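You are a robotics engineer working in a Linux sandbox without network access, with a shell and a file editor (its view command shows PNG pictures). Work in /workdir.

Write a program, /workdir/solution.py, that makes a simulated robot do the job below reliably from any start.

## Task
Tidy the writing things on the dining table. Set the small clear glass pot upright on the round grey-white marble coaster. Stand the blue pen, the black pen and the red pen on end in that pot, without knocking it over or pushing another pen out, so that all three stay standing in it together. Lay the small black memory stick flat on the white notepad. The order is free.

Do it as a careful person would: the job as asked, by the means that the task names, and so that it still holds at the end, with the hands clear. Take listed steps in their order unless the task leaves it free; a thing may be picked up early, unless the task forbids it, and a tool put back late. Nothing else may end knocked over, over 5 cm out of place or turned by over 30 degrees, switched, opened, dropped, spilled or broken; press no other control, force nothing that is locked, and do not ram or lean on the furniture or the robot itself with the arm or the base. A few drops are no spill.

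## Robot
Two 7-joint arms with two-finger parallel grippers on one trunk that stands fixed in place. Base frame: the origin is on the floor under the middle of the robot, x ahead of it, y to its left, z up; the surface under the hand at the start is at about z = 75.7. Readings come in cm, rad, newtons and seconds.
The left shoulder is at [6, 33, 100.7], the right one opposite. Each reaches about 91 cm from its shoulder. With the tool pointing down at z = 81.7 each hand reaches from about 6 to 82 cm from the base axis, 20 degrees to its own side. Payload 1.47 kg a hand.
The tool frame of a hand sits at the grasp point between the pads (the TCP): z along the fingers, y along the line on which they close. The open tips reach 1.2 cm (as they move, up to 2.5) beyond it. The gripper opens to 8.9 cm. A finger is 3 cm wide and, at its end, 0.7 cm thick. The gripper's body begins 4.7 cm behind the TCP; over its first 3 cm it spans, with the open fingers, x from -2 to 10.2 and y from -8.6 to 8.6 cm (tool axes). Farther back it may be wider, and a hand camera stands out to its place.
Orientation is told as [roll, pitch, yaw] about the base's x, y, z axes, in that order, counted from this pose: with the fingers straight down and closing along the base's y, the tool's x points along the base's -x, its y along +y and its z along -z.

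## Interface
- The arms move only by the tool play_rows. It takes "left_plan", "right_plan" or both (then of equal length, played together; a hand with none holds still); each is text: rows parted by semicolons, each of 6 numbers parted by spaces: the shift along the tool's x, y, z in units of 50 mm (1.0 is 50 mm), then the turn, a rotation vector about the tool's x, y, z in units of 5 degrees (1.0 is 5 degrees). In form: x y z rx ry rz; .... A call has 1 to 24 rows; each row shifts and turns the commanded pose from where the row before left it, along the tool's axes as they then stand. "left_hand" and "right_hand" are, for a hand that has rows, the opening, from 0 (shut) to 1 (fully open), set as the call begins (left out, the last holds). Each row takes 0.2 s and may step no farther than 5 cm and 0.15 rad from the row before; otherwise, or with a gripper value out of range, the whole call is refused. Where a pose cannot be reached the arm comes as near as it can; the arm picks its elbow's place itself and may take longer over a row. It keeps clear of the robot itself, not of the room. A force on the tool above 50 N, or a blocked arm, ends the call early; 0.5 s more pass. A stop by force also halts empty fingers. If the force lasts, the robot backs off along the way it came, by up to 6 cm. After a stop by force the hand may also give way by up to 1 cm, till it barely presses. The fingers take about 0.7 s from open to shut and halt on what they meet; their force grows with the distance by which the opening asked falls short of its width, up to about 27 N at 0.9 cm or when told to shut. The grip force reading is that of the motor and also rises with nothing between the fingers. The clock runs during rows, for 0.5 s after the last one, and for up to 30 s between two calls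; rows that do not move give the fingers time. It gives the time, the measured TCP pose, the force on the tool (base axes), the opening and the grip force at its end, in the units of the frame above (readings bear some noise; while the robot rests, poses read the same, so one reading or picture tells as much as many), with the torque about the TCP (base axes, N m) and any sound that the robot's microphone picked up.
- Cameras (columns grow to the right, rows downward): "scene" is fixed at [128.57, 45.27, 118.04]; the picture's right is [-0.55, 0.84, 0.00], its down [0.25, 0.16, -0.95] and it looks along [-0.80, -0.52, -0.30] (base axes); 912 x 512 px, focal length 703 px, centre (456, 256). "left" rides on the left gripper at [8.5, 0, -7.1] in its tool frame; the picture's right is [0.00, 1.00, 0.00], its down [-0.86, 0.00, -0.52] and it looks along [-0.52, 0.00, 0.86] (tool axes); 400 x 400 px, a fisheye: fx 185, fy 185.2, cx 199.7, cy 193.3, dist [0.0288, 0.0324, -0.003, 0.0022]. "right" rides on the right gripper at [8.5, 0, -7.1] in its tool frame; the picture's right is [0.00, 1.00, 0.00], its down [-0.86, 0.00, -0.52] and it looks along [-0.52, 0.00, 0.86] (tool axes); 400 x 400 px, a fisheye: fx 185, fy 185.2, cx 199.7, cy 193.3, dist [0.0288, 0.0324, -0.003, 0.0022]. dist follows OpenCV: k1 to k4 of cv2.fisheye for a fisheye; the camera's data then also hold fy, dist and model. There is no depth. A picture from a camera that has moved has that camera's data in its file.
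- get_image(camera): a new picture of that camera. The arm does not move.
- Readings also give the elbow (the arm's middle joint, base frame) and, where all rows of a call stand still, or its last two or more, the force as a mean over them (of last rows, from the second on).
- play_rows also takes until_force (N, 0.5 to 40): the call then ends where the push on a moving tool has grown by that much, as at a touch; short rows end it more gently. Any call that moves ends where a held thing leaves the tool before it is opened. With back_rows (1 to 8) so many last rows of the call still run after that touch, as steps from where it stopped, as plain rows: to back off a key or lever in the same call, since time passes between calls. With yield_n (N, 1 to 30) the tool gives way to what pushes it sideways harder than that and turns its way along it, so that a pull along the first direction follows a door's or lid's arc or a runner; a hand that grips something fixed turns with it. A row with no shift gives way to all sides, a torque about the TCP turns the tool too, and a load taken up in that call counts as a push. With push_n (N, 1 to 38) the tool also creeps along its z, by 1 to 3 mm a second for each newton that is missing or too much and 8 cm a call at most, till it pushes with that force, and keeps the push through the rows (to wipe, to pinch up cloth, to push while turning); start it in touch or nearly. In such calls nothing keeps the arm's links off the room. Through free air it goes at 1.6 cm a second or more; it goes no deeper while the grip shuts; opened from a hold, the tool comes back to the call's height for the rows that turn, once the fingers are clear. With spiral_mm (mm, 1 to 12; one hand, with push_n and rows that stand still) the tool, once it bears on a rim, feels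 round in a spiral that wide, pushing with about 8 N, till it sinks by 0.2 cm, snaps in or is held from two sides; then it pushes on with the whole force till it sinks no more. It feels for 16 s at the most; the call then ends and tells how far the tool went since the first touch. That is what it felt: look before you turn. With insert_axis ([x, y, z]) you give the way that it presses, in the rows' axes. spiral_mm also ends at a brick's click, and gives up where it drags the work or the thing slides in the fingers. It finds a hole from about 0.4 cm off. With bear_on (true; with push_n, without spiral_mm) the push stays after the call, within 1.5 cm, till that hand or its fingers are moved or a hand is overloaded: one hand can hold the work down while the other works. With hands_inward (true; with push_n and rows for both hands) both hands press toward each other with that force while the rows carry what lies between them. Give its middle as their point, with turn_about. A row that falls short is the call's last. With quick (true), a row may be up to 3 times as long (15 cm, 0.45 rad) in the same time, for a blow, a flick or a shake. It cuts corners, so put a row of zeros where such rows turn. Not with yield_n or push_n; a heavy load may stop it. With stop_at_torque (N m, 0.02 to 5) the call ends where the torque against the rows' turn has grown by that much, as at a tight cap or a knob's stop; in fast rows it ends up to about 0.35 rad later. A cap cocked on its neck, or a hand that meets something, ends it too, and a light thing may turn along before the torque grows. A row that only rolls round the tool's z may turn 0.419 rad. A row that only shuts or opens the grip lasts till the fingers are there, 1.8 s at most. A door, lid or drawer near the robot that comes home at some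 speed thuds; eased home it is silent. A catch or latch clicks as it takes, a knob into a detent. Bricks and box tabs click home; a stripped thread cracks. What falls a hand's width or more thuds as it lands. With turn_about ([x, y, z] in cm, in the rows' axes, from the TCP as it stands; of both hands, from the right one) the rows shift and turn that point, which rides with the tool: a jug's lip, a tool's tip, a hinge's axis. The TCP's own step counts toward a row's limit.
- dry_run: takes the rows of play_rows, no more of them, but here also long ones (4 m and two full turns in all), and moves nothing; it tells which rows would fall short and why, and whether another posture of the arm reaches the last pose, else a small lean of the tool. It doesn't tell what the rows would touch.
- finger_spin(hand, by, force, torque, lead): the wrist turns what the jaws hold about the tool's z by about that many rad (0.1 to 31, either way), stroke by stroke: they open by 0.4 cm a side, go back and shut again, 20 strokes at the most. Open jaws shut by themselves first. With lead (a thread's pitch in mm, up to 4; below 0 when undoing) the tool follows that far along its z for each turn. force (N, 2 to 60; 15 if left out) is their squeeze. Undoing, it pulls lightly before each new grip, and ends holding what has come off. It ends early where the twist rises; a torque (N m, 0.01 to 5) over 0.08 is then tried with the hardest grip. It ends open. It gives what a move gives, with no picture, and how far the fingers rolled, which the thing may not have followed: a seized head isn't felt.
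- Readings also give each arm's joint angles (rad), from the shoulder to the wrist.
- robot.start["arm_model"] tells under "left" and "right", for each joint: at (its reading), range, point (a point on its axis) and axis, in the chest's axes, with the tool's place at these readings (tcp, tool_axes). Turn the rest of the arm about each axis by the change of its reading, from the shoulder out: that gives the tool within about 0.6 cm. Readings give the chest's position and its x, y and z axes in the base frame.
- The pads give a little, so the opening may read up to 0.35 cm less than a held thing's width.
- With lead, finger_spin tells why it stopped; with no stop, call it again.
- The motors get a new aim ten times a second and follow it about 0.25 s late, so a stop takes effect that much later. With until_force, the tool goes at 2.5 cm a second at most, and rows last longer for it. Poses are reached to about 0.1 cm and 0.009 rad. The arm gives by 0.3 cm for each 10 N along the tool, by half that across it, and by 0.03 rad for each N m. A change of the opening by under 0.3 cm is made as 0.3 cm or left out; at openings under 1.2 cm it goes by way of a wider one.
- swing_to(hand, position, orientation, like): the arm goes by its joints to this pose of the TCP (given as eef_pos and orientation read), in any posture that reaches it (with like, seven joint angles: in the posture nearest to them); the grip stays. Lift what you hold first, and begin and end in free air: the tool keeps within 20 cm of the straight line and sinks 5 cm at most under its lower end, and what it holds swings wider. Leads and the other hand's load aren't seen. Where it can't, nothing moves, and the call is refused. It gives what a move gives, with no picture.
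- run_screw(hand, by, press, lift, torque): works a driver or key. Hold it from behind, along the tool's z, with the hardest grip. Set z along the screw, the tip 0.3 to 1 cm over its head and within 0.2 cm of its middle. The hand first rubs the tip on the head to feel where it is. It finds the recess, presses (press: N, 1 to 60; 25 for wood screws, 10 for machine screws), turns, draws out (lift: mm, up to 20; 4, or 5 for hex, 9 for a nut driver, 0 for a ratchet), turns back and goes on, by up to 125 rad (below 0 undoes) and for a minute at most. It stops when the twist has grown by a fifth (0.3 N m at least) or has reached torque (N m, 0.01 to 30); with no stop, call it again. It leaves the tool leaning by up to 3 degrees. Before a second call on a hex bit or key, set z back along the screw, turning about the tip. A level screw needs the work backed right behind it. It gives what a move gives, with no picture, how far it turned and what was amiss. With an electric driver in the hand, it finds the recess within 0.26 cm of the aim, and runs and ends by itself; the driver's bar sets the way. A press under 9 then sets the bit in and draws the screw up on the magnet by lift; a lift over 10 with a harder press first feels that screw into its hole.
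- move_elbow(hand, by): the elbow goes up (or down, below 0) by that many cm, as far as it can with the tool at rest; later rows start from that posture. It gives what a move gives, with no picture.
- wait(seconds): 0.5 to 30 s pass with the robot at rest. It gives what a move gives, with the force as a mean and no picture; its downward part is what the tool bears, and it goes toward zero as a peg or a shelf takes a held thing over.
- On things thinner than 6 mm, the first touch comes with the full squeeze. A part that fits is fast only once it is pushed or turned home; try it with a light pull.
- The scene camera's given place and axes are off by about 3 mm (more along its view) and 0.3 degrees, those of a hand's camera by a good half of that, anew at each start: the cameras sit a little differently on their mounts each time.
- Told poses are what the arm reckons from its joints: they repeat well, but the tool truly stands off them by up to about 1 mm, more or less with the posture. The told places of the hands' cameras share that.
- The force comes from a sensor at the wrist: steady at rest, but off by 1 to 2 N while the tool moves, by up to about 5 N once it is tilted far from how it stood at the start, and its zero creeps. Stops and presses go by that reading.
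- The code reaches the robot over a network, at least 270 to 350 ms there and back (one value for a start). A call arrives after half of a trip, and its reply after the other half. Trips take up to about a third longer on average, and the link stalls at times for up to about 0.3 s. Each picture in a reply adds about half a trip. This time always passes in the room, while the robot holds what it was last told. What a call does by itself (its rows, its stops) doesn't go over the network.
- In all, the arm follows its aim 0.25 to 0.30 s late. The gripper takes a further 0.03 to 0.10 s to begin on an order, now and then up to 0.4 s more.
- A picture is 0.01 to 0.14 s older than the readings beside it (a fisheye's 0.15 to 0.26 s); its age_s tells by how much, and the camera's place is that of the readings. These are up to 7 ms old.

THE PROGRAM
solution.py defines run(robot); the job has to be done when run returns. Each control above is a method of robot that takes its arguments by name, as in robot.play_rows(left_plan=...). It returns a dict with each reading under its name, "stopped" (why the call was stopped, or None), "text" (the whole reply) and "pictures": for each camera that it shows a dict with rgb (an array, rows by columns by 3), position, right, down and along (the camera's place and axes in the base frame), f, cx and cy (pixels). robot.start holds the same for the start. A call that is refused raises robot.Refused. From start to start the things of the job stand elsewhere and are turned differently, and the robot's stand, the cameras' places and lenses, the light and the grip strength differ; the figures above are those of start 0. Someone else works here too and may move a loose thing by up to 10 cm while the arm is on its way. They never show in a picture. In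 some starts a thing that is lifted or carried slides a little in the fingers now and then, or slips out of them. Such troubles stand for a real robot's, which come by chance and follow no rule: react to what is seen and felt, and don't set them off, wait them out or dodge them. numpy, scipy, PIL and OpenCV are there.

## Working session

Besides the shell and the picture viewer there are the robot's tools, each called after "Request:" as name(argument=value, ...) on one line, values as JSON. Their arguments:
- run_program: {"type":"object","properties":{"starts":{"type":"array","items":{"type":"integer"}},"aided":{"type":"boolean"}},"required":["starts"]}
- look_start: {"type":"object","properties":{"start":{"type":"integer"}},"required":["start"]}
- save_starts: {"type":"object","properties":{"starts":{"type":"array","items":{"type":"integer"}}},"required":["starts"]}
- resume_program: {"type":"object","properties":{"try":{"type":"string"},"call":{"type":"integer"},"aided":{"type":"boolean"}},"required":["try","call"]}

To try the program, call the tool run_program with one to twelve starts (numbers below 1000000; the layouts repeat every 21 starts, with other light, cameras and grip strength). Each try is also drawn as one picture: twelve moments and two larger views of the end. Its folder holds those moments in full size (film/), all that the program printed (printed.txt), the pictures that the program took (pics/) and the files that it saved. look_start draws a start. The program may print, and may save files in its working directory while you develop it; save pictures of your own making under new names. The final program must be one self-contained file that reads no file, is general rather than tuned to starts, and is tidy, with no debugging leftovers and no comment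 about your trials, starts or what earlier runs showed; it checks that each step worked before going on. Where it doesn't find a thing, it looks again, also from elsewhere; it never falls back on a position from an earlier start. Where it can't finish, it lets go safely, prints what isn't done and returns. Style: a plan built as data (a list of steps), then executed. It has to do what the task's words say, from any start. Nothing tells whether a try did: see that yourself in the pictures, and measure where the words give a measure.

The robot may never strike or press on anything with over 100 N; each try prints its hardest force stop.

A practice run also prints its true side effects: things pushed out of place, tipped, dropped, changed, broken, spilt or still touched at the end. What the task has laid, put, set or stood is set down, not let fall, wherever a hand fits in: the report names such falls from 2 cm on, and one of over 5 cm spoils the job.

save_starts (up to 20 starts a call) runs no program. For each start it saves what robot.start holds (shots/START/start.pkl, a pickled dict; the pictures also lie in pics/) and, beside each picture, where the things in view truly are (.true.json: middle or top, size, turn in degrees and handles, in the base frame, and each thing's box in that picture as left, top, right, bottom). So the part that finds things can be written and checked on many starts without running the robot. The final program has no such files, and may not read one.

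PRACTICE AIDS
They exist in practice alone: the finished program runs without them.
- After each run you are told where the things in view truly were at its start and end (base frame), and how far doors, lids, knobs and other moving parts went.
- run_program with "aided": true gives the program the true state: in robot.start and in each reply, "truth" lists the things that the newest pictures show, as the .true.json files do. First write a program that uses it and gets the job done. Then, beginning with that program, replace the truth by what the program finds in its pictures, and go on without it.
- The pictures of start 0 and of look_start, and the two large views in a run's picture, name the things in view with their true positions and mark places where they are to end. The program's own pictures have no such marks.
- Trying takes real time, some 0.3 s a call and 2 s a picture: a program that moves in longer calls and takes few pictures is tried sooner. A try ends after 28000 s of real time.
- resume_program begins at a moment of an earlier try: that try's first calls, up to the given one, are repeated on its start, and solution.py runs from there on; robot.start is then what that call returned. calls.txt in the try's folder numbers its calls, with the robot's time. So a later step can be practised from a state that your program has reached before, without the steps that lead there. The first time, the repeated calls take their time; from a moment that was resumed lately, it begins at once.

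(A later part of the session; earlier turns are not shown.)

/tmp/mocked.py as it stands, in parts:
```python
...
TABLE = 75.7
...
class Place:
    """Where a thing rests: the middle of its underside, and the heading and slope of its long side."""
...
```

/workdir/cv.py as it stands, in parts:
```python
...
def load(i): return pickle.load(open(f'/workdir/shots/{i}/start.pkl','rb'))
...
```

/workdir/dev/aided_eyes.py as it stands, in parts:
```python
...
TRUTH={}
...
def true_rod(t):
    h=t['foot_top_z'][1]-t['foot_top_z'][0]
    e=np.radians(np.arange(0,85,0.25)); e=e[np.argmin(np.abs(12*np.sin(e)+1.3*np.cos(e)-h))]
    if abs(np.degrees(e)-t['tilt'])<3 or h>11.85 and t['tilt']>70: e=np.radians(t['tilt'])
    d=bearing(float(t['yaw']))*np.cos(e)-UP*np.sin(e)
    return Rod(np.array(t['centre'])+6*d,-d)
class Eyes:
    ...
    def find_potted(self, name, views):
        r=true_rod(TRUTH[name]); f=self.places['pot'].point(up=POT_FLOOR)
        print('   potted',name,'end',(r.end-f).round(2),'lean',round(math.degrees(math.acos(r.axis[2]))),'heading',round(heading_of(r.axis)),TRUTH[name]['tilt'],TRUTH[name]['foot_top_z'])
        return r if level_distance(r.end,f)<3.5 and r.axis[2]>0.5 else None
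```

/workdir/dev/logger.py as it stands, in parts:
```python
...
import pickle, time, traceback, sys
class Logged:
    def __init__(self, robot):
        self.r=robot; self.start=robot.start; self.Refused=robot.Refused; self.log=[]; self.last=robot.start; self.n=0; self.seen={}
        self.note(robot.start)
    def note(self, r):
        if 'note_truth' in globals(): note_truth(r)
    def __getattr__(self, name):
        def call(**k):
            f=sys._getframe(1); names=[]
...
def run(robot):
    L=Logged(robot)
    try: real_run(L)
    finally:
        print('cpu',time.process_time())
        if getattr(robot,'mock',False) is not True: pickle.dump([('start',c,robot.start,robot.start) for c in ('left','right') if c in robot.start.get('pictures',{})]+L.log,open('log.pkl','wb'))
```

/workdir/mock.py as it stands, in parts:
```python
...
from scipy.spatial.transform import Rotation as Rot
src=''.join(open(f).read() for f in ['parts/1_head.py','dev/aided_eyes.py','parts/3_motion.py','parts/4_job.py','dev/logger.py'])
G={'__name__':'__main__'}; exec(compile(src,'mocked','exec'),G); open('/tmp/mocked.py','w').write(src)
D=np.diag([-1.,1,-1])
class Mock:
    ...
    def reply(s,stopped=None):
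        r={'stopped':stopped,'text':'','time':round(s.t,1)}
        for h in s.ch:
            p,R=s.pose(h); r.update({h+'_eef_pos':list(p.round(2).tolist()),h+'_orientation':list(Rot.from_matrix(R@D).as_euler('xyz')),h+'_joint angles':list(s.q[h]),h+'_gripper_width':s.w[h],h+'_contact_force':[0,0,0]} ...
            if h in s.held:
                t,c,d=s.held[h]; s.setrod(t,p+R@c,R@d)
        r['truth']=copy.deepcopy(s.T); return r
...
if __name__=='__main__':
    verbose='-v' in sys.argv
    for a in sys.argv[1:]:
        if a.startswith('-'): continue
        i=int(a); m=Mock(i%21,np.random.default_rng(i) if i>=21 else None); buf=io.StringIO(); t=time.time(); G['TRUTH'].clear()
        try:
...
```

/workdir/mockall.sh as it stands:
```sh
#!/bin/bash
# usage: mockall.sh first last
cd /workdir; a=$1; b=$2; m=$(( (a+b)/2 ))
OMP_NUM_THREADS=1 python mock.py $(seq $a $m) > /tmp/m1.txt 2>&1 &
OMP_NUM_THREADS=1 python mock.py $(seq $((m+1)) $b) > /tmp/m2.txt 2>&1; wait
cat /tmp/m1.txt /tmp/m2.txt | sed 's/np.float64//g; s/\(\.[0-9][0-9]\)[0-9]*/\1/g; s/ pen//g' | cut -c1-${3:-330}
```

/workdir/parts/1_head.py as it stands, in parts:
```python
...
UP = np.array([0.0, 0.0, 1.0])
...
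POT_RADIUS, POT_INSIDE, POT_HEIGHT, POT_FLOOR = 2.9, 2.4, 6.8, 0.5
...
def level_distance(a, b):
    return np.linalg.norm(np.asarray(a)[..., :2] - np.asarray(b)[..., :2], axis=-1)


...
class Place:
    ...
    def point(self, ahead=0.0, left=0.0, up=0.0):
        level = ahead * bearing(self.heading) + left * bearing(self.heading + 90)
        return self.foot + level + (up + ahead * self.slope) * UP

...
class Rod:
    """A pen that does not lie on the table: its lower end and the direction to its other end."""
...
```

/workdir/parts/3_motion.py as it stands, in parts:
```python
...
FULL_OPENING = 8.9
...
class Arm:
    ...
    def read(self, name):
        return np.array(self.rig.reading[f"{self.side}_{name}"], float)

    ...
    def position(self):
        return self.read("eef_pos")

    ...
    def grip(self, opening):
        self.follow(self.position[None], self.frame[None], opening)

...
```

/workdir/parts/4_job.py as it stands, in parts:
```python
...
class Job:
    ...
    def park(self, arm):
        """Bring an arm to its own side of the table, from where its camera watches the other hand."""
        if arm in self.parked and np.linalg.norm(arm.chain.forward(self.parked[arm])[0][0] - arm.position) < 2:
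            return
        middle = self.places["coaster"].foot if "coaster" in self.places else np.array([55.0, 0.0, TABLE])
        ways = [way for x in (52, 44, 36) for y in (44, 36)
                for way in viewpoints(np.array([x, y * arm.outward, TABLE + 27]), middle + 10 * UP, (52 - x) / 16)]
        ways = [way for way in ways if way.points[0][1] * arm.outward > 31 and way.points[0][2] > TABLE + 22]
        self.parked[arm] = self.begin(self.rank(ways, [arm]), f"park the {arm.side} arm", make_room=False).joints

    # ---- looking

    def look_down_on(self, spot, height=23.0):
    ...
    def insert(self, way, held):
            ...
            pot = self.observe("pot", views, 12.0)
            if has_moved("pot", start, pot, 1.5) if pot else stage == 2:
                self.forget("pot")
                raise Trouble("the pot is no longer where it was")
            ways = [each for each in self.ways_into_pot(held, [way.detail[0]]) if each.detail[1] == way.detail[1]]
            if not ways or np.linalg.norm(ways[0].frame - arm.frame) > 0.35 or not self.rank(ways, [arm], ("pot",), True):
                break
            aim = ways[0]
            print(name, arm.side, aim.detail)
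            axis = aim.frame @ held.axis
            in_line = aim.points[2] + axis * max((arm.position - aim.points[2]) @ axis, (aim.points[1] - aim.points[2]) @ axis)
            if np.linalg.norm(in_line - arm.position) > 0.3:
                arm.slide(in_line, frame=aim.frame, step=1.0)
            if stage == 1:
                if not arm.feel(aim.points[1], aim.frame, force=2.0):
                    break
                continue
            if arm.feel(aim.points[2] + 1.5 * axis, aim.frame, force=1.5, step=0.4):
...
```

```bash
cd /workdir && python - <<'E'
p='parts/4_job.py'; s=open(p).read()
s=s.replace("middle + 10 * UP, (52 - x) / 16)]","middle + 15 * UP, (52 - x) / 16)]")
s=s.replace('''make_room=False).joints
''','''make_room=False).joints
        if arm.width < FULL_OPENING - 1 and not (self.hold and self.hold.arm is arm):
            arm.grip(FULL_OPENING)
''')
s=s.replace("            print(name, arm.side, aim.detail)\n","            print('  ', name, arm.side, np.round(aim.detail, 2))\n")
open(p,'w').write(s)
p='dev/logger.py'; s=open(p).read()
s=s.replace("class Logged:","""import builtins
TRACE=[]
def print(*a):
    line=' '.join(map(str,a)); TRACE.append(line)
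    if not line.startswith(' ') and TRACE.count(line)<3 or globals().get('VERBOSE'): builtins.print(line)
class Logged:""")
s=s.replace("if getattr(robot,'mock',False) is not True: pickle","if getattr(robot,'mock',False) is not True: open('trace.txt','w').write('\\n'.join(TRACE)+'\\n'); pickle")
open(p,'w').write(s)
p='mock.py'; s=open(p).read()
s=s.replace("verbose='-v' in sys.argv","verbose=G['VERBOSE']='-v' in sys.argv").replace("G['TRUTH'].clear()","G['TRUTH'].clear(); G['TRACE'].clear()")
open(p,'w').write(s)
E
./mockall.sh 0 13; cat parts/1_head.py dev/aided_eyes.py parts/3_motion.py parts/4_job.py dev/logger.py > solution.py
```

```text
== 0 robot time 229 cpu 7 ['All done.']
== 1 robot time 229 cpu 7 ['All done.']
== 2 robot time 225 cpu 7 ['All done.']
== 3 robot time 233 cpu 7 ['All done.']
== 4 robot time 723 cpu 40 ['the blue would not go into the pot', 'MOCK: falls short right [ 64.22  -5.38 100.12]', 'MOCK: falls short right [ 64.22  -5.38 101.70]', 'Not done: the blue is not in the pot.']
== 5 robot time 233 cpu 7 ['All done.']
== 6 robot time 222 cpu 7 ['All done.']
== 7 robot time 208 cpu 8 ['All done.']
== 8 robot time 706 cpu 39 ['the blue would not go into the pot', 'Not done: the blue is not in the pot.']
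== 9 robot time 238 cpu 7 ['All done.']
== 10 robot time 226 cpu 7 ['All done.']
== 11 robot time 747 cpu 38 ['the blue would not go into the pot', 'Not done: the blue is not in the pot.']
== 12 robot time 228 cpu 7 ['All done.']
== 13 robot time 226 cpu 7 ['All done.']
```

```bash
cd /workdir && sed -i "/if d\[2\]>0.1: t\['yaw'\]+=180/d" mock.py && python - <<'E'
p='dev/aided_eyes.py'; s=open(p).read()
s=s.replace("""r=true_rod(TRUTH[name]); f=self.places['pot'].point(up=POT_FLOOR)
""","""r=true_rod(TRUTH[name]); f=self.places['pot'].point(up=POT_FLOOR)
        c=r.end+6*r.axis; a=r.axis*[-1,-1,1]; m=Rod(c-6*a,a)
        if level_distance(m.end+7*m.axis,f)>2.3 or level_distance(m.end,f)>2.6: pass
        elif level_distance(r.end,f)>2.6 or r.axis[0]<0<m.axis[0]: r=m
""")
open(p,'w').write(s)
E
./mockall.sh 4 11; cat parts/1_head.py dev/aided_eyes.py parts/3_motion.py parts/4_job.py dev/logger.py > solution.py
```

```text
== 4 robot time 232 cpu 7 ['All done.']
== 5 robot time 233 cpu 7 ['All done.']
== 6 robot time 222 cpu 7 ['All done.']
== 7 robot time 208 cpu 7 ['All done.']
== 8 robot time 235 cpu 7 ['All done.']
== 9 robot time 238 cpu 7 ['All done.']
== 10 robot time 226 cpu 7 ['All done.']
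== 11 robot time 224 cpu 7 ['All done.']
```

Request:
run_program(starts=[25,29,30,32,15,16,17,19,20,21,22,23], aided=true)

```text
start 25: the program ran to its end; ended at 247 s after 135 calls; force stops 0; side effects: none; picture: runs/010_start25/film.png
truly, at the start (base frame, cm): yoghurt pot middle [70.4, 29.4, 79.1], turned -10.0 degrees; marble coaster middle [64.1, 0.6, 76.3], turned 21.0 degrees; pen middle [49.6, -32.0, 76.2], turned -170.0 degrees; pen middle [41.1, 20.0, 76.2], turned -66.0 degrees; pen middle [43.5, -5.3, 76.2], turned -134.0 degrees; memory stick middle [78.5, 1.5, 76.2], turned -96.0 degrees; notepad middle [71.8, -30.3, 76.1], turned 127.0 degrees
truly, at the end (base frame, cm): yoghurt pot middle [64.1, 0.6, 80.3], turned -11.0 degrees; marble coaster middle [64.1, 0.6, 76.3], turned 21.0 degrees; pen middle [65.2, -0.7, 83.2], turned 5.0 degrees; pen middle [65.0, 1.5, 82.7], turned -179.0 degrees; pen middle [65.2, 0.4, 82.5], turned -178.0 degrees; memory stick middle [71.9, -30.2, 77.0], turned -96.0 degrees; notepad middle [71.8, -30.3, 76.1], turned 127.0 degrees; fruit bowl middle [75.1, 56.9, 94.0], turned -61.0 degrees
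All done.
cpu 7.262609094

start 29: the program ran to its end; ended at 284 s after 171 calls; force stops 0; side effects: none; picture: runs/010_start29/film.png
truly, at the start (base frame, cm): yoghurt pot middle [55.3, 31.7, 79.1], turned 140.0 degrees; marble coaster middle [60.9, -2.4, 76.3], turned 150.0 degrees; pen middle [53.4, -35.1, 76.2], turned -174.0 degrees; pen middle [41.5, 9.7, 76.2], turned 67.0 degrees; pen middle [29.3, -22.1, 76.2], turned -171.0 degrees; memory stick middle [75.8, -0.8, 76.2], turned -96.0 degrees; notepad middle [73.9, -30.4, 76.1], turned 35.0 degrees
truly, at the end (base frame, cm): yoghurt pot middle [60.9, -2.4, 80.3], turned 139.0 degrees; marble coaster middle [60.9, -2.4, 76.3], turned 150.0 degrees; pen middle [61.9, -1.1, 83.2], turned 1.0 degrees; pen middle [61.9, -2.2, 82.5], turned 180.0 degrees; pen middle [61.9, -3.4, 82.7], turned 180.0 degrees; memory stick middle [73.9, -30.3, 77.0], turned -96.0 degrees; notepad middle [73.9, -30.4, 76.1], turned 35.0 degrees; fruit bowl middle [72.4, 54.6, 94.0], turned -61.0 degrees; comb middle [84.5, 22.6, 76.0], turned -24.0 degrees
the blue pen slipped out of the fingers
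the left arm was stopped on its way
the red pen slipped out of the fingers
All done.
cpu 10.549336972

start 30: the program ran to its end; ended at 268 s after 157 calls; force stops 0; side effects: none; picture: runs/010_start30/film.png
truly, at the start (base frame, cm): yoghurt pot middle [53.3, 27.0, 79.1], turned 23.0 degrees; marble coaster middle [51.6, 6.1, 76.3], turned 51.0 degrees; pen middle [48.6, -35.1, 76.2], turned -96.0 degrees; pen middle [37.9, 25.2, 76.2], turned -29.0 degrees; pen middle [31.4, -0.6, 76.2], turned -107.0 degrees; memory stick middle [73.6, -3.9, 76.2], turned -91.0 degrees; notepad middle [66.5, -34.9, 76.1], turned 51.0 degrees
truly, at the end (base frame, cm): yoghurt pot middle [51.9, 5.3, 80.3], turned 35.0 degrees; marble coaster middle [51.4, 5.0, 76.3], turned 52.0 degrees; pen middle [52.7, 6.8, 83.2], turned 169.0 degrees; pen middle [52.8, 4.4, 82.7], turned -176.0 degrees; pen middle [52.9, 5.6, 82.5], turned -176.0 degrees; memory stick middle [66.5, -34.9, 77.0], turned -91.0 degrees; notepad middle [66.5, -34.9, 76.1], turned 51.0 degrees; fruit bowl middle [65.0, 50.9, 94.0], turned -56.0 degrees
the right arm was stopped on its way
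the black pen slipped out of the fingers
All done.
cpu 9.116201779

start 32: the program ran to its end; ended at 222 s after 129 calls; force stops 0; side effects: none; picture: runs/010_start32/film.png
truly, at the start (base frame, cm): yoghurt pot middle [53.3, 33.1, 79.1], turned 121.0 degrees; marble coaster middle [60.7, 6.6, 76.3], turned -88.0 degrees; pen middle [45.2, -30.2, 76.2], turned 177.0 degrees; pen middle [45.2, 22.5, 76.2], turned 99.0 degrees; pen middle [30.6, 19.8, 76.2], turned -115.0 degrees; memory stick middle [73.4, 5.1, 76.2], turned -94.0 degrees; notepad middle [66.2, -23.1, 76.1], turned -117.0 degrees
truly, at the end (base frame, cm): yoghurt pot middle [60.7, 6.6, 80.3], turned 121.0 degrees; marble coaster middle [60.7, 6.6, 76.3], turned -88.0 degrees; pen middle [61.7, 7.9, 83.2], turned -4.0 degrees; pen middle [61.7, 6.7, 82.5], turned 179.0 degrees; pen middle [61.6, 5.5, 82.8], turned -178.0 degrees; memory stick middle [66.3, -23.2, 77.0], turned -94.0 degrees; notepad middle [66.2, -23.1, 76.1], turned -117.0 degrees; fruit bowl middle [67.3, 60.2, 94.0], turned -59.0 degrees; comb middle [80.9, 28.9, 76.0], turned -22.0 degrees; lip balm middle [88.0, -18.2, 77.2], turned -94.0 degrees
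All done.
cpu 7.466323393

start 15: the program ran to its end; ended at 232 s after 133 calls; force stops 0; side effects: none; picture: runs/010_start15/film.png
truly, at the start (base frame, cm): yoghurt pot middle [37.6, 32.8, 79.1], turned -107.0 degrees; marble coaster middle [61.2, 5.0, 76.3], turned 169.0 degrees; pen middle [52.2, -29.4, 76.2], turned 112.0 degrees; pen middle [39.8, 24.5, 76.2], turned -159.0 degrees; pen middle [29.3, 14.1, 76.2], turned -86.0 degrees; memory stick middle [73.5, 7.3, 76.2], turned -92.0 degrees; notepad middle [74.3, -16.9, 76.1], turned 86.0 degrees
truly, at the end (base frame, cm): yoghurt pot middle [61.1, 4.9, 80.3], turned -115.0 degrees; marble coaster middle [61.2, 5.0, 76.3], turned 169.0 degrees; pen middle [62.0, 3.7, 82.8], turned -178.0 degrees; pen middle [62.1, 4.9, 82.5], turned -178.0 degrees; pen middle [62.0, 6.1, 82.8], turned 178.0 degrees; memory stick middle [74.4, -16.9, 77.0], turned -92.0 degrees; notepad middle [74.4, -16.9, 76.1], turned 86.0 degrees; comb middle [80.2, 31.3, 76.0], turned -20.0 degrees; fruit bowl middle [65.6, 62.2, 94.0], turned -57.0 degrees
All done.
cpu 7.632603341

start 16: the program ran to its end; ended at 258 s after 143 calls; force stops 0; side effects: none; picture: runs/010_start16/film.png
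truly, at the start (base frame, cm): yoghurt pot middle [58.1, 25.3, 79.1], turned 55.0 degrees; marble coaster middle [60.7, -5.6, 76.3], turned -16.0 degrees; pen middle [51.8, -21.8, 76.2], turned 69.0 degrees; pen middle [39.7, 10.8, 76.2], turned -44.0 degrees; pen middle [38.1, -14.7, 76.2], turned 136.0 degrees; memory stick middle [74.1, -3.5, 76.2], turned -92.0 degrees; notepad middle [72.0, -33.4, 76.1], turned 57.0 degrees
truly, at the end (base frame, cm): yoghurt pot middle [60.8, -5.6, 80.3], turned 58.0 degrees; marble coaster middle [60.7, -5.6, 76.3], turned -16.0 degrees; pen middle [61.8, -5.8, 82.5], turned 179.0 degrees; pen middle [61.6, -7.0, 82.9], turned -180.0 degrees; pen middle [61.7, -4.7, 82.7], turned 177.0 degrees; memory stick middle [72.1, -33.4, 77.0], turned -92.0 degrees; notepad middle [72.0, -33.4, 76.1], turned 57.0 degrees; fruit bowl middle [66.7, 51.5, 94.0], turned -57.0 degrees
All done.
cpu 8.113859507

start 17: the program ran to its end; ended at 229 s after 137 calls; force stops 0; side effects: none; picture: runs/010_start17/film.png
truly, at the start (base frame, cm): yoghurt pot middle [65.0, 29.0, 79.1], turned 58.0 degrees; marble coaster middle [62.0, 3.0, 76.3], turned 100.0 degrees; pen middle [48.7, -8.2, 76.2], turned 140.0 degrees; pen middle [45.2, 26.0, 76.2], turned 164.0 degrees; pen middle [39.4, 5.3, 76.2], turned 171.0 degrees; memory stick middle [78.0, 1.1, 76.2], turned -90.0 degrees; notepad middle [61.1, -29.9, 76.1], turned -62.0 degrees
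truly, at the end (base frame, cm): yoghurt pot middle [62.1, 2.9, 80.3], turned 60.0 degrees; marble coaster middle [62.0, 3.0, 76.3], turned 100.0 degrees; pen middle [63.1, 2.7, 82.5], turned 179.0 degrees; pen middle [63.0, 1.5, 83.3], turned 2.0 degrees; pen middle [63.1, 3.8, 82.7], turned 177.0 degrees; memory stick middle [61.2, -29.8, 77.0], turned -90.0 degrees; notepad middle [61.1, -29.9, 76.1], turned -62.0 degrees; fruit bowl middle [68.1, 55.6, 94.0], turned -55.0 degrees; comb middle [83.8, 25.3, 76.0], turned -18.0 degrees
All done.
cpu 7.640587019

start 19: the program ran to its end; ended at 625 s after 349 calls; force stops 0; side effects: none; picture: runs/010_start19/film.png
truly, at the start (base frame, cm): yoghurt pot middle [53.2, 29.1, 79.1], turned -143.0 degrees; marble coaster middle [57.1, 6.8, 76.3], turned 93.0 degrees; pen middle [40.1, -14.8, 76.2], turned -139.0 degrees; pen middle [32.8, 14.9, 76.2], turned 169.0 degrees; pen middle [25.4, 4.4, 76.2], turned -10.0 degrees; memory stick middle [69.0, 4.3, 76.2], turned -89.0 degrees; notepad middle [68.5, -29.1, 76.1], turned 16.0 degrees
truly, at the end (base frame, cm): 
the right arm was stopped on its way
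the red pen slipped out of the fingers
the red pen is nowhere to be seen
the red pen is nowhere to be seen
Not done: the red pen is not in the pot.
cpu 30.430765664

start 20: the program ran to its end; ended at 228 s after 140 calls; force stops 0; side effects: none; picture: runs/010_start20/film.png
truly, at the start (base frame, cm): yoghurt pot middle [56.9, 30.7, 79.1], turned 9.0 degrees; marble coaster middle [50.1, 2.9, 76.3], turned -163.0 degrees; pen middle [39.0, -8.7, 76.2], turned 168.0 degrees; pen middle [37.4, 27.0, 76.2], turned 115.0 degrees; pen middle [31.2, 11.4, 76.2], turned 29.0 degrees; memory stick middle [69.4, 2.9, 76.2], turned -90.0 degrees; notepad middle [62.0, -26.8, 76.1], turned 31.0 degrees
truly, at the end (base frame, cm): yoghurt pot middle [50.2, 2.9, 80.3], turned 8.0 degrees; marble coaster middle [50.1, 2.9, 76.3], turned -163.0 degrees; pen middle [51.1, 3.2, 82.6], turned -179.0 degrees; pen middle [51.0, 4.4, 83.2], turned 176.0 degrees; pen middle [51.1, 1.9, 82.7], turned -178.0 degrees; memory stick middle [62.0, -26.6, 77.0], turned -90.0 degrees; notepad middle [62.0, -26.8, 76.1], turned 31.0 degrees; fruit bowl middle [59.5, 57.5, 94.0], turned -55.0 degrees; comb middle [75.3, 27.2, 76.0], turned -18.0 degrees; lip balm middle [85.6, -19.3, 77.2], turned -90.0 degrees
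All done.
cpu 8.413308777

start 21: the program ran to its end; ended at 240 s after 133 calls; force stops 0; side effects: none; picture: runs/010_start21/film.png
truly, at the start (base frame, cm): yoghurt pot middle [45.4, 27.7, 79.1], turned 9.0 degrees; marble coaster middle [67.8, 2.5, 76.3], turned 70.0 degrees; pen middle [52.9, -36.1, 76.2], turned -63.0 degrees; pen middle [46.9, 3.8, 76.2], turned 30.0 degrees; pen middle [47.3, -10.7, 76.2], turned 98.0 degrees; memory stick middle [81.2, 0.5, 76.2], turned -93.0 degrees; notepad middle [70.8, -32.3, 76.1], turned 180.0 degrees
truly, at the end (base frame, cm): yoghurt pot middle [67.7, 2.6, 80.3], turned 9.0 degrees; marble coaster middle [67.8, 2.5, 76.3], turned 70.0 degrees; pen middle [68.5, 4.0, 83.0], turned 170.0 degrees; pen middle [68.7, 2.8, 82.6], turned 179.0 degrees; pen middle [68.7, 1.5, 82.7], turned -177.0 degrees; memory stick middle [70.9, -32.3, 77.0], turned -93.0 degrees; notepad middle [70.8, -32.3, 76.1], turned 180.0 degrees; fruit bowl middle [74.7, 55.6, 94.0], turned -58.0 degrees
All done.
cpu 7.210572946

start 22: the program ran to its end; ended at 245 s after 139 calls; force stops 0; side effects: none; picture: runs/010_start22/film.png
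truly, at the start (base frame, cm): yoghurt pot middle [50.4, 32.9, 79.1], turned 74.0 degrees; marble coaster middle [46.4, 15.5, 76.3], turned 158.0 degrees; pen middle [42.7, -29.7, 76.2], turned 89.0 degrees; pen middle [31.9, 21.8, 76.2], turned -68.0 degrees; pen middle [35.4, -20.3, 76.2], turned 10.0 degrees; memory stick middle [69.1, 6.3, 76.2], turned -88.0 degrees; notepad middle [55.4, -21.2, 76.1], turned 7.0 degrees
truly, at the end (base frame, cm): yoghurt pot middle [46.5, 15.5, 80.3], turned 80.0 degrees; marble coaster middle [46.4, 15.5, 76.3], turned 158.0 degrees; pen middle [47.4, 16.7, 82.8], turned 178.0 degrees; pen middle [47.5, 15.4, 82.5], turned -179.0 degrees; pen middle [47.4, 14.2, 83.2], turned -169.0 degrees; memory stick middle [55.4, -21.1, 77.0], turned -89.0 degrees; notepad middle [55.4, -21.2, 76.1], turned 7.0 degrees; fruit bowl middle [58.0, 60.7, 94.0], turned -53.0 degrees; comb middle [74.4, 30.7, 76.0], turned -16.0 degrees
All done.
cpu 8.043150605

start 23: the program ran to its end; ended at 239 s after 141 calls; force stops 0; side effects: none; picture: runs/010_start23/film.png
truly, at the start (base frame, cm): yoghurt pot middle [33.3, 27.2, 79.1], turned -3.0 degrees; marble coaster middle [56.7, 8.2, 76.3], turned -74.0 degrees; pen middle [44.3, -6.7, 76.2], turned -74.0 degrees; pen middle [39.6, 21.8, 76.2], turned -177.0 degrees; pen middle [32.3, -2.3, 76.2], turned 152.0 degrees; memory stick middle [69.8, 9.1, 76.2], turned -88.0 degrees; notepad middle [62.4, -24.0, 76.1], turned -125.0 degrees
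truly, at the end (base frame, cm): yoghurt pot middle [56.7, 8.3, 80.3], turned 0.0 degrees; marble coaster middle [56.7, 8.2, 76.3], turned -74.0 degrees; pen middle [57.6, 8.6, 82.5], turned -174.0 degrees; pen middle [57.8, 7.4, 82.6], turned -174.0 degrees; pen middle [57.3, 9.7, 83.0], turned -179.0 degrees; memory stick middle [62.4, -24.1, 77.0], turned -86.0 degrees; notepad middle [62.4, -24.0, 76.1], turned -125.0 degrees; comb middle [75.1, 33.5, 76.0], turned -16.0 degrees; fruit bowl middle [58.7, 63.5, 94.0], turned -53.0 degrees
All done.
cpu 8.516125992
```

```bash
cd /workdir; grep -n -B12 -A12 'stopped on its way' runs/010_start19/trace.txt | cut -c1-230; echo ======; grep -n -B10 -A3 "marble" runs/010_start30/trace.txt | cut -c1-200; grep -c REFUSED runs/010_*/trace.txt; cat runs/010_*/trace.txt | grep -oE ' dq [0-9.]+' | sort -k2 -n | tail -3
```

```text
140-  #111 pic41 right look<take:red<stand:red
141-  #112 t195.2 r slide<feel<take:red<stand:red [21.07, 5.15, 83.28] w3.01 F[0.0, 0.0, 0.4]
142-  #113 pic42 right look<take:red<stand:red
143-  #114 t198.0 r slide<feel<take:red<stand:red [21.05, 5.14, 80.76] w3.01 F[-0.1, 0.1, 0.2]
144-  #115 pic43 right look<take:red<stand:red
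145-  #116 t201.0 r slide<feel<close_on<take:red<stand:red [21.03, 5.2, 78.39] w2.97 F[-0.4, -0.6, 1.6] STOP stopped in row 7 (right hand): the force on the tool changed by as much as was asked; the commanded pose now l
146-  #117 t202.5 r grip<close_on<take:red<stand:red [21.02, 5.22, 78.4] w1.12 F[0.0, 0.2, 0.6]
147-  #118 t204.2 r slide<rise<stand:red [20.95, 5.19, 87.32] w1.12 F[0.0, 0.2, 0.1]
148-        * ('pen', 2) [25.4, 4.4, 85.2] -10.0 0 [84.6, 85.8]  in tool [ 4.08 -0.    2.88]
149-  #119 pic44 right look<both_views<stand:red
150-  #120 pic45 left look<both_views<stand:red
151-  #121 t209.3 r swing<travel<begin<stand:red [34.72, 7.74, 90.77] w0.0 F[-0.1, 0.1, -0.7] dq 1.63 q [0.92, 0.32, -0.09, 1.88, -1.68, 0.77, -1.03] STOP stopped (right hand): the held thing left the tool; the commanded pose is n
152:the right arm was stopped on its way
153-the red pen slipped out of the fingers
154-  #122 t211.3 r swing<travel<begin<look_down_on<inspect:pot [51.19, 3.37, 90.02] w0.0 F[0.0, 0.0, 0.2] dq 0.02 q [0.72, 0.3, -0.03, 1.93, -0.04, 0.71, 0.19]
155-  #123 pic46 right look<look_down_on<inspect:pot
156-   potted blue pen end [-1.9  -1.1   0.05] lean 29 heading 4 61 [77.1, 88.2]
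157-   potted black pen end [-2.27  0.08  0.01] lean 32 heading 4 58 [77.1, 87.9]
158-   potted red pen end [-25.79  -3.44   7.8 ] lean 90 heading 170 0 [84.6, 85.7]
159-  #124 t214.8 r swing<travel<begin<look_down_on<known:red [31.39, 1.89, 92.97] w0.0 F[0.1, 0.3, 0.0] dq 0.03 q [0.94, -0.22, -0.01, 2.45, 0.03, 0.7, -0.14]
160-  #125 pic47 right look<look_down_on<known:red<take:red<stand:red
161-  #126 t217.7 r swing<travel<begin<look_down_on<known:red [38.46, 2.06, 93.01] w0.0 F[0.0, 0.2, 0.1] dq 0.05 q [0.81, -0.06, -0.0, 2.28, 0.08, 0.72, -0.29]
162-  #127 pic48 right look<look_down_on<known:red<take:red<stand:red
163-  #128 t220.3 r swing<travel<begin<look_down_on<known:red [66.32, -2.05, 91.41] w0.0 F[-0.2, -0.2, -0.3] dq 0.01 q [0.51, 0.46, -0.04, 1.77, 0.1, 0.42, -0.13]
164-  #129 pic49 right look<look_down_on<known:red<take:red<stand:red
======
42-  #39 pic12 left look<take:pot<put:pot
43-  #40 t74.1 l slide<feel<take:pot<put:pot [53.34, 26.99, 84.97] w8.87 F[0.2, 0.3, -0.1]
44-  #41 pic13 left look<take:pot<put:pot
45-  #42 t77.5 l slide<feel<close_on<take:pot<put:pot [53.31, 27.09, 80.38] w8.87 F[0.3, 0.2, -0.3]
46-  #43 t79.6 l grip<close_on<take:pot<put:pot [53.33, 26.99, 80.4] w5.81 F[0.3, 0.1, -0.1]
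47-  #44 t81.0 l slide<carry<put:pot [53.33, 27.02, 83.37] w5.81 F[-0.1, -0.1, -0.9]
48-        * ('yoghurt pot', 0) [53.4, 27.0, 82.1] 23.0 0 [78.7, 85.5]  in tool [0.03 0.07 1.27]
49-  #45 pic14 left look<carry<put:pot
50-  #46 t84.4 l slide<carry<put:pot [52.26, 13.13, 83.53] w5.68 F[0.3, 2.3, 2.7]
51-        * ('yoghurt pot', 0) [52.7, 13.5, 79.2] 34.0 2 [75.7, 82.7]  in tool [0.54 0.02 4.33]
52:        * ('marble coaster', 0) [51.4, 5.1, 76.3] 51.0 0 [75.7, 76.9] 
53-  #47 pic15 left look<carry<put:pot
54-   sag 3.13
55-  #48 t86.2 l slide<rise<carry<put:pot [52.23, 13.1, 86.56] w5.68 F[0.1, 0.1, -0.9]
runs/010_start15/trace.txt:1
runs/010_start16/trace.txt:1
runs/010_start17/trace.txt:0
runs/010_start19/trace.txt:0
runs/010_start20/trace.txt:0
runs/010_start21/trace.txt:1
runs/010_start22/trace.txt:1
runs/010_start23/trace.txt:1
runs/010_start25/trace.txt:1
runs/010_start29/trace.txt:0
runs/010_start30/trace.txt:1
runs/010_start32/trace.txt:0
 dq 2.07
 dq 2.11
 dq 2.36
```

View /workdir/runs/010_start19/film.png

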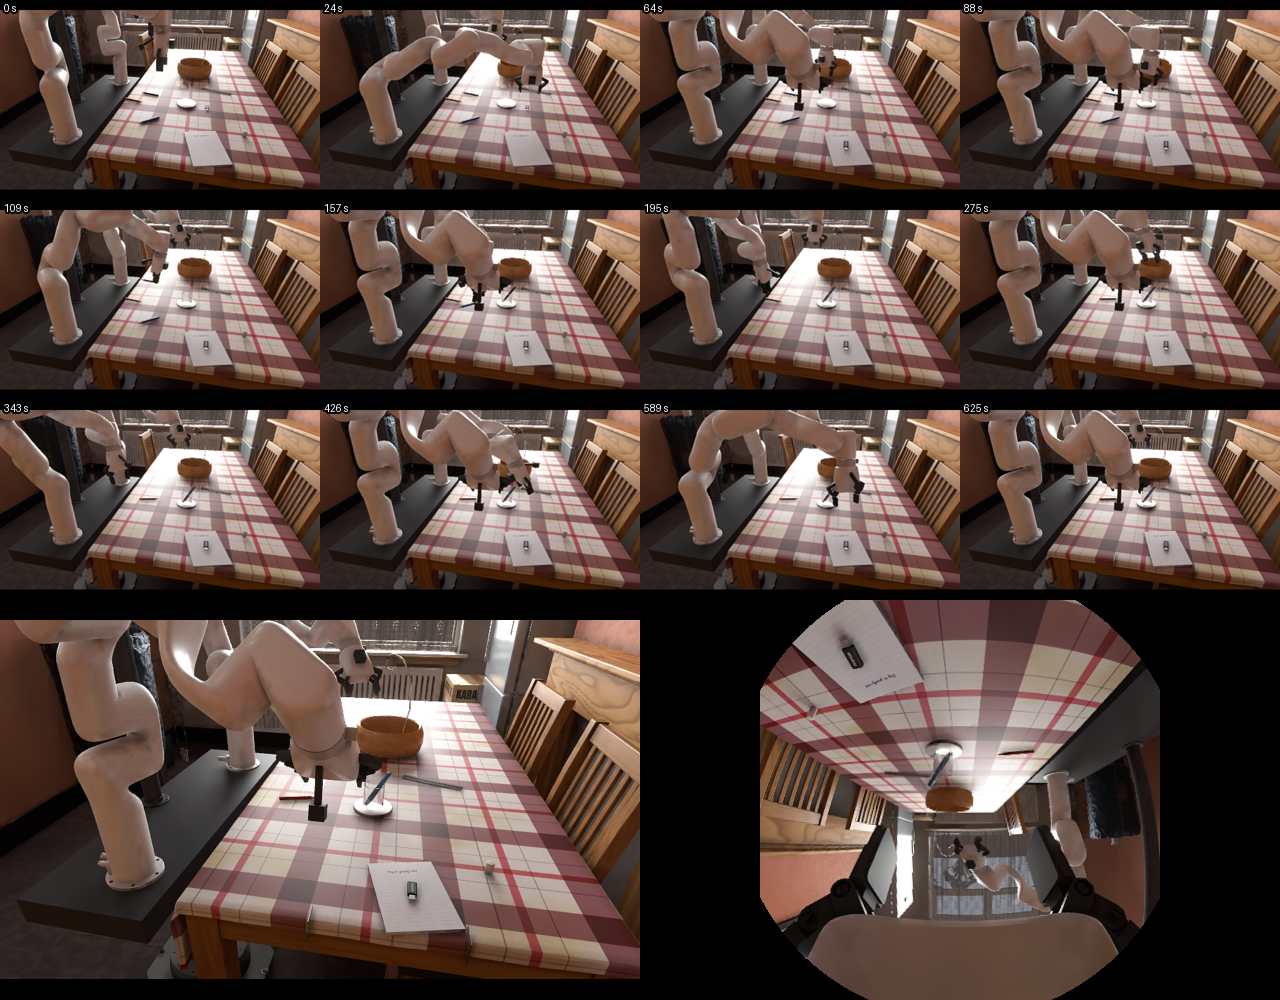

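```bash
cd /workdir && python - <<'E'
import pickle
log=pickle.load(open('runs/010_start19/log.pkl','rb'))
for i in (44,46,47,48,49,55): print(i,log[i][0][:40],[(t['name'][:6],t['centre']) for t in log[i][2]['truth'] if t['name']=='pen'])
E
grep -hE ' dq (0\.[2-9]|[1-9])' runs/010_*/trace.txt | cut -c1-210; grep -h -A1 REFUSED runs/010_*/trace.txt | cut -c1-330 | head -8
```

```text
44 look<take:red<stand:red [('pen', [58.1, 5.9, 82.7]), ('pen', [58.0, 7.1, 82.5]), ('pen', [25.4, 4.4, 76.2])]
46 look<both_views<stand:red [('pen', [58.1, 5.9, 82.7]), ('pen', [58.0, 7.1, 82.5]), ('pen', [25.4, 4.4, 85.2])]
47 look<both_views<stand:red [('pen', [58.1, 5.9, 82.7]), ('pen', [58.0, 7.1, 82.5]), ('pen', [25.4, 4.4, 85.2])]
48 look<look_down_on<inspect:pot []
49 look<look_down_on<known:red<take:red<sta []
55 look<look_down_on<known:red<take:red<sta []
  #93 t156.4 r swing<travel<begin<stand:red [47.11, 13.12, 91.96] w1.09 F[-0.4, -0.1, -0.1] q [1.0, 0.46, 0.02, 1.67, -0.72, 1.01, 1.28] dq 2.36
  #94 t162.1 r swing<travel<begin<stand:red [58.79, 8.45, 98.64] w1.09 F[-0.7, -0.4, -0.4] q [0.86, 0.39, -0.01, 1.77, -1.33, 0.8, -0.27] dq 0.82
  #126 t219.2 r swing<travel<begin<stand:black [52.88, 4.5, 93.52] w1.07 F[0.0, 0.0, 0.2] q [0.9, 0.3, -0.06, 1.9, -0.88, 0.83, 0.86] dq 1.70
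  #127 t224.9 r swing<travel<begin<stand:black [60.98, -3.35, 99.52] w1.07 F[0.0, 0.3, 0.1] q [0.78, 0.18, -0.16, 2.05, -1.63, 0.63, -0.23] dq 0.61
  #128 t228.4 r swing<travel<begin<stand:black [62.09, -7.26, 100.81] w1.07 F[0.0, 0.4, 0.0] q [0.73, 0.11, -0.22, 2.13, -2.04, 0.53, -0.82] dq 0.22
  #121 t209.3 r swing<travel<begin<stand:red [34.72, 7.74, 90.77] w0.0 F[-0.1, 0.1, -0.7] dq 1.63 q [0.92, 0.32, -0.09, 1.88, -1.68, 0.77, -1.03] STOP stopped (right hand): the held thing left the tool; the com
  #139 t240.1 r swing<travel<begin<park<begin [52.08, -32.98, 103.69] w0.0 F[0.0, 0.1, -0.1] dq 0.20 q [-0.35, 0.08, -0.01, 1.88, 0.72, 1.53, 1.05]
  #197 t346.9 r swing<travel<begin<park<begin [51.97, -32.88, 103.64] w8.89 F[0.1, 0.4, 0.1] dq 0.20 q [-0.35, 0.08, -0.01, 1.88, 0.72, 1.53, 1.05]
  #139 t226.4 r swing<travel<begin<park [51.98, -32.92, 103.74] w2.41 F[0.0, 0.5, 0.1] dq 0.20 q [-0.33, 0.07, -0.03, 1.88, 0.73, 1.53, 1.05]
  #67 t109.1 l swing<travel<begin<stand:black [56.72, 1.77, 92.39] w1.08 F[0.2, -0.4, -0.1] q [0.63, 0.26, 0.02, 1.98, -0.76, 0.65, 0.39] dq 1.70
  #68 t114.8 l swing<travel<begin<stand:black [67.46, 2.02, 98.05] w1.08 F[0.7, 0.0, 0.2] q [0.55, 0.38, -0.01, 1.78, -1.29, 0.5, -0.71] dq 0.59
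  #71 t116.5 r swing<travel<begin<stand:black [40.9, 18.55, 89.72] w1.08 F[-0.2, -0.3, 0.0] q [1.13, 0.55, 0.02, 1.57, -0.62, 1.06, 1.08] dq 2.07
  #72 t122.2 r swing<travel<begin<stand:black [48.58, 15.45, 96.09] w1.08 F[0.4, -0.2, 0.0] q [1.1, 0.44, 0.01, 1.74, -1.25, 1.02, -0.27] dq 0.72
  #110 t194.3 l swing<travel<begin<park<begin [46.51, 34.63, 100.85] w2.39 F[0.3, 0.0, 0.0] dq 0.25 q [-0.24, 0.04, -0.02, 1.89, 0.36, 1.6, 0.73]
  #136 t238.7 r swing<travel<begin<look_down_on<inspect:stick [51.99, -26.99, 89.99] w2.39 F[0.5, -0.6, 0.0] dq 0.20 q [0.08, -0.01, -0.02, 2.29, 0.25, 0.76, -1.16]
  #77 t124.6 r swing<travel<begin<stand:blue [52.25, -0.6, 91.6] w1.08 F[-0.1, -0.1, -0.6] q [0.7, 0.26, 0.06, 1.95, -0.7, 0.87, 0.87] dq 2.11
  #78 t130.2 r swing<travel<begin<stand:blue [58.87, 4.67, 97.53] w1.08 F[0.0, -0.1, -0.5] q [0.68, 0.33, 0.11, 1.84, -1.24, 0.77, -0.49] dq 0.75
  #95 t165.2 r swing<travel<begin<stand:black [57.77, 13.4, 94.54] w1.08 F[0.6, -0.2, 0.0] q [1.01, 0.68, -0.13, 1.31, -0.72, 1.07, 1.0] dq 1.99
  #96 t171.0 r swing<travel<begin<stand:black [65.64, 5.34, 100.98] w1.08 F[0.6, -0.3, -0.2] q [0.91, 0.47, -0.21, 1.66, -1.4, 0.73, -0.3] dq 0.70
  #137 t227.3 l swing<travel<begin<stand:red [44.02, -15.25, 88.55] w0.0 F[2.0, 0.4, 2.0] dq 1.65 q [0.72, 0.3, 0.01, 1.9, -1.8, 0.7, -0.99] STOP stopped (left hand): the held thing left the tool; the commanded
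  #101 t170.2 r swing<travel<begin<stand:black [46.36, 17.77, 92.95] w0.0 F[0.0, -0.1, 0.2] q [1.14, 0.56, -0.07, 1.5, -0.68, 1.06, 0.82] dq 1.77 STOP stopped in row 22 (right hand): the held thing left the too
  #113 t190.6 r swing<travel<begin<stand:blue [56.58, -20.48, 98.97] w1.11 F[0.3, -0.1, -0.2] dq 0.22 q [0.44, -0.04, 0.01, 2.2, -0.98, 0.85, -0.33]
  REFUSED swing_to swing<travel<begin<stand:red it found no way there; nothing moved {'hand': 'right', 'position': [62.25, 6.3, 101.0], 'orientation': [0.0, -1.19, -0.0], 'like': [0.75, 0.35, 0.0, 1.82, -1.69, 0.69, -1.08]} from [1.175, 0.518, 0.007, 1.578, -0.089, 1.199, 2.723]
  #93 t156.4 r swing<travel<begin<stand:red [47.11, 13.12, 91.96] w1.09 F[-0.4, -0.1, -0.1] q [1.0, 0.46, 0.02, 1.67, -0.72, 1.01, 1.28] dq 2.36
--
  REFUSED swing_to swing<travel<begin<stand:black it found no way there; nothing moved {'hand': 'right', 'position': [62.13, -7.2, 100.79], 'orientation': [0.0, -1.22, -0.0], 'like': [0.52, 0.11, 0.01, 2.13, -2.04, 0.56, -0.84]} from [1.037, 0.428, 0.019, 1.745, -0.206, 1.028, 1.936]
  #126 t219.2 r swing<travel<begin<stand:black [52.88, 4.5, 93.52] w1.07 F[0.0, 0.0, 0.2] q [0.9, 0.3, -0.06, 1.9, -0.88, 0.83, 0.86] dq 1.70
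--
  REFUSED swing_to swing<travel<begin<stand:black it found no way there; nothing moved {'hand': 'left', 'position': [71.72, 2.6, 100.26], 'orientation': [-0.0, -1.08, 0.0], 'like': [0.47, 0.44, 0.0, 1.68, -1.6, 0.42, -1.3]} from [0.728, 0.14, 0.037, 2.175, -0.244, 0.794, 1.456]
  #67 t109.1 l swing<travel<begin<stand:black [56.72, 1.77, 92.39] w1.08 F[0.2, -0.4, -0.1] q [0.63, 0.26, 0.02, 1.98, -0.76, 0.65, 0.39] dq 1.70
```

```bash
cd /workdir && cat > data.py <<'E'
"""Logged pictures with their truth, for offline vision work."""
import pickle, glob, os, numpy as np, cv2
def env(parts=('1_head','2_vision','3_motion')):
    G={'__name__':'__main__'}; src=''.join(open(f'/workdir/parts/{p}.py').read() for p in parts); open('/tmp/env.py','w').write(src); exec(compile(src,'/tmp/env.py','exec'),G); return G
NAMES={'yoghurt pot':'pot','marble coaster':'coaster','memory stick':'stick','notepad':'notepad','fruit bowl':'bowl','comb':'comb','lip balm':'balm'}
PENS=("blue pen","black pen","red pen")
def named(truth):
    d={NAMES[t['name']]:t for t in truth if t['name'] in NAMES}; pens=[t for t in truth if t['name']=='pen']
    if len(pens)==3: d.update(zip(PENS,pens))
    return d
def runs(pattern='0{09,10}'):
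    return sorted(d for d in glob.glob('/workdir/runs/0*') if os.path.exists(d+'/log.pkl') and int(os.path.basename(d)[:3])>=9)
class Shot:
    def __init__(s,G,run,i,tag,cam,reply,last,start):
        s.G,s.run,s.i,s.tag,s.cam,s.pic,s.last,s.start=G,os.path.basename(run),i,tag.replace('look<',''),cam,reply['pictures'][cam],last,start
        s.T=named(reply.get('truth',[])); s._v=None
    def rig(s):
        class R: start=s.start
        rig=s.G['Rig'](R); rig.reading=s.last; return rig
    def arm(s): return s.rig().arms[s.cam=='right']
    def view(s):
        if s._v is None: s._v=s.arm().view(s.pic)
        return s._v
    def __repr__(s): return f'{s.run}:{s.i}'
def shots(G,run):
    log=pickle.load(open(run+'/log.pkl','rb'))
    return [Shot(G,run,i,*e,log[0][2]) for i,e in enumerate(log)]
E
cat > parts/2_vision.py <<'E'

class View:
    def __init__(self, picture, robot_spheres):
        self.position = np.array(picture["position"], float)
        self.axes = np.array([picture[name] for name in ("right", "down", "along")], float)
        self.focal, self.centre = np.array([picture["f"], picture["fy"]]), np.array([picture["cx"], picture["cy"]])
        self.lens = np.array([*picture["dist"][::-1], 1.0])
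        rgb = picture["rgb"]
        pixels = np.stack(np.meshgrid(np.arange(rgb.shape[1]), np.arange(rgb.shape[0])), -1)
        offsets = (pixels - self.centre) / self.focal
        radii, angles = np.linalg.norm(offsets, axis=-1, keepdims=True) + 1e-6, np.linspace(0, 1.4, 100)
        angle = np.interp(radii, angles * np.polyval(self.lens, angles ** 2), angles)
        rays = np.concatenate([np.sin(angle) * offsets / radii, np.cos(angle)], -1) @ self.axes
        self.depth = np.where((radii[..., 0] < 1.2) & (pixels[..., 1] < 300), 999, 0).astype(np.float32)
        for *centre, radius in robot_spheres:
            sight = centre - self.position
            along = rays @ sight
            covered = (along > 0) & (sight @ sight - along ** 2 < radius ** 2)
            self.depth[covered] = np.minimum(self.depth, along)[covered]
        reach = (TABLE - self.position[2]) / np.minimum(rays[..., 2], -1e-3)
        spots = self.position + reach[..., None] * rays
        cloth = (reach < self.depth) & (np.abs(spots[..., :2] - (56, 8)) < (32, 48)).all(-1)
        logs = np.log(rgb.astype(np.float32) + 12)
        samples = logs[cloth] if cloth.sum() > 2000 else logs[self.depth > 0]
        brightness = samples.sum(1)
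        self.logs = logs - np.median(samples[brightness >= np.percentile(brightness, 65)], axis=0)

    def project(self, points):
        local = (points - self.position) @ self.axes.T
        aside = np.linalg.norm(local[..., :2], axis=-1, keepdims=True) + 1e-6
        angle = np.minimum(np.arctan2(aside, local[..., 2:]), 1.5)
        return self.centre + self.focal * local[..., :2] / aside * angle * np.polyval(self.lens, angle ** 2)
E
cat > t1.py <<'E'
import data, numpy as np, cv2, time, pickle
G=data.env(); B=G['bearing']
ims=[]; S=data.shots(G,data.runs()[0]); 
for i in (0,3,8,17,24,31,48,53):
    s=S[i]; t=time.time(); v=s.view(); print(time.time()-t)
    im=np.clip(np.exp(v.logs)*200-12,0,255).astype(np.uint8); m=v.depth<900; im[m]=im[m]*0.6+np.array([0,100,0]); ims.append(im)
cv2.imwrite('v/l.jpg',np.vstack([np.hstack(ims[:4]),np.hstack(ims[4:])])[:,:,::-1],[1,92])
E
python t1.py
```

```text
0.0759422779083252
0.07047653198242188
0.06811261177062988
0.06750774383544922
0.06866717338562012
0.06871652603149414
0.06637215614318848
0.0696713924407959
```

View /workdir/v/l.jpg

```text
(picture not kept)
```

```bash
cd /workdir && cat > t2.py <<'E'
import data, numpy as np, cv2, time, pickle
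G=data.env(); B=G['bearing']; Place=G['Place']; rng=np.random.default_rng(0)
C={k:[] for k in data.PENS+('stick','plug','cone','coaster','notepad','comb','cloth','bowl')}
for run in data.runs():
    for s in data.shots(G,run):
        if not s.T or not s.tag.startswith(('survey','take','look_down')) or rng.random()<0.4: continue
        v=s.view(); depth=cv2.erode(v.depth,np.ones((7,7)))
        def add(k,P,maxd=36):
            P=np.array(P); d=np.linalg.norm(P-v.position,axis=1); uv=v.project(P); ok=(d<maxd)&(uv>1).all(1)&(uv<398).all(1); uv=np.round(uv[ok]).astype(int); ok2=depth[uv[:,1],uv[:,0]]>900
            C[k].append(v.logs[uv[ok2,1],uv[ok2,0]])
        pl={n:Place(np.array([*t['centre'][:2],t['foot_top_z'][0]]),float(t['yaw'])+(90 if n=='notepad' else 0)) for n,t in s.T.items()}
        for n,p in pl.items():
            if n in data.PENS and s.T[n]['foot_top_z'][1]<77.2:
                add(n,[p.point(a,b,0.55) for a in np.arange(-1.5,3.8,0.4) for b in(-0.2,0,0.2)]); add('cone',[p.point(a,0,0.55) for a in (4.6,4.9,5.2)])
            if n=='stick': add(n,[p.point(a,b,0.9) for a in np.arange(-1.2,1.3,0.4) for b in(-0.7,-.35,0,.35,0.7)])
            if n=='coaster': add(n,[p.point(a,b,1.2) for a,b in rng.uniform(-3.8,3.8,(20,2))])
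            if n=='notepad': add(n,[p.point(a,b,.8) for a,b in rng.uniform(-6.8,6.8,(20,2))])
            if n=='comb': add(n,[p.point(a,b,.5) for a,b in rng.uniform(-1,1,(20,2))*[6,0.8]])
        P=np.c_[rng.uniform((26,-36),(84,40),(600,2)),np.full(600,75.7)]
        ok=np.all([np.linalg.norm(P-p.foot,axis=1)>(14 if n in('notepad','pot','comb') else 22 if n=='bowl' else 8) for n,p in pl.items()],0)
        if len(s.T)>=7: add('cloth',P[ok])
C={k:np.vstack(v) for k,v in C.items() if v}; pickle.dump(C,open('/tmp/C.pkl','wb'))
def f(L): return np.c_[L.mean(1),L[:,0]-L[:,1],L[:,2]-L[:,1]]
for k,L in C.items(): print(k,len(L),np.percentile(f(L),[5,25,50,75,95],axis=0).T.round(2).tolist())
cols={'cloth':(170,170,170),'comb':(0,140,140),'coaster':(0,200,0),'notepad':(200,0,200),'stick':(255,160,0),'black pen':(0,0,0),'red pen':(255,0,0),'blue pen':(0,0,255)}
im=np.full((700,1800,3),255,np.uint8)
for k,c in cols.items():
    F=f(C[k]); F=F[rng.permutation(len(F))[:15000 if k=='cloth' else 2500]]
    for j,(x,y) in enumerate([((F[:,1]+0.8)*240,(0.8-F[:,2])*480),((F[:,1]+0.8)*240,(0.3-F[:,0])*260),((F[:,2]+0.6)*480,(0.3-F[:,0])*260)]):
        im[np.clip(y,0,699).astype(int),(np.clip(x,0,599)+600*j).astype(int)]=c
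cv2.imwrite('v/l.png',im[:,:,::-1])
E
python t2.py
```

```text
blue pen 4977 [[-1.11, -0.81, -0.69, -0.61, -0.46], [-0.54, -0.49, -0.43, -0.37, -0.15], [0.2, 0.27, 0.3, 0.32, 0.36]]
black pen 6333 [[-1.61, -1.37, -1.25, -1.04, -0.58], [-0.08, -0.04, -0.01, 0.02, 0.12], [-0.02, 0.04, 0.07, 0.09, 0.13]]
red pen 4657 [[-1.34, -0.95, -0.82, -0.67, -0.32], [0.53, 0.8, 0.92, 0.98, 1.04], [-0.12, -0.06, -0.04, -0.01, 0.03]]
stick 4338 [[-1.63, -1.46, -1.31, -0.82, -0.32], [-0.04, -0.01, 0.02, 0.05, 0.12], [-0.06, -0.02, 0.0, 0.02, 0.05]]
cone 1137 [[-0.87, -0.59, -0.36, -0.09, 0.24], [-0.07, -0.03, 0.01, 0.09, 0.24], [-0.08, -0.02, 0.02, 0.05, 0.09]]
coaster 3753 [[-0.91, -0.4, -0.2, -0.06, 0.04], [-0.05, -0.02, -0.0, 0.03, 0.16], [-0.02, 0.0, 0.02, 0.03, 0.06]]
notepad 1578 [[-0.48, -0.06, -0.02, 0.01, 0.05], [-0.03, -0.02, -0.01, 0.0, 0.03], [-0.0, 0.01, 0.02, 0.03, 0.05]]
comb 1174 [[-1.74, -1.45, -1.26, -1.07, -0.7], [0.02, 0.18, 0.35, 0.43, 0.54], [-0.15, -0.09, -0.04, 0.01, 0.06]]
cloth 37323 [[-1.12, -0.58, -0.28, -0.01, 0.11], [-0.03, 0.0, 0.13, 0.35, 0.65], [-0.08, -0.01, 0.02, 0.07, 0.12]]
```

View /workdir/v/l.png

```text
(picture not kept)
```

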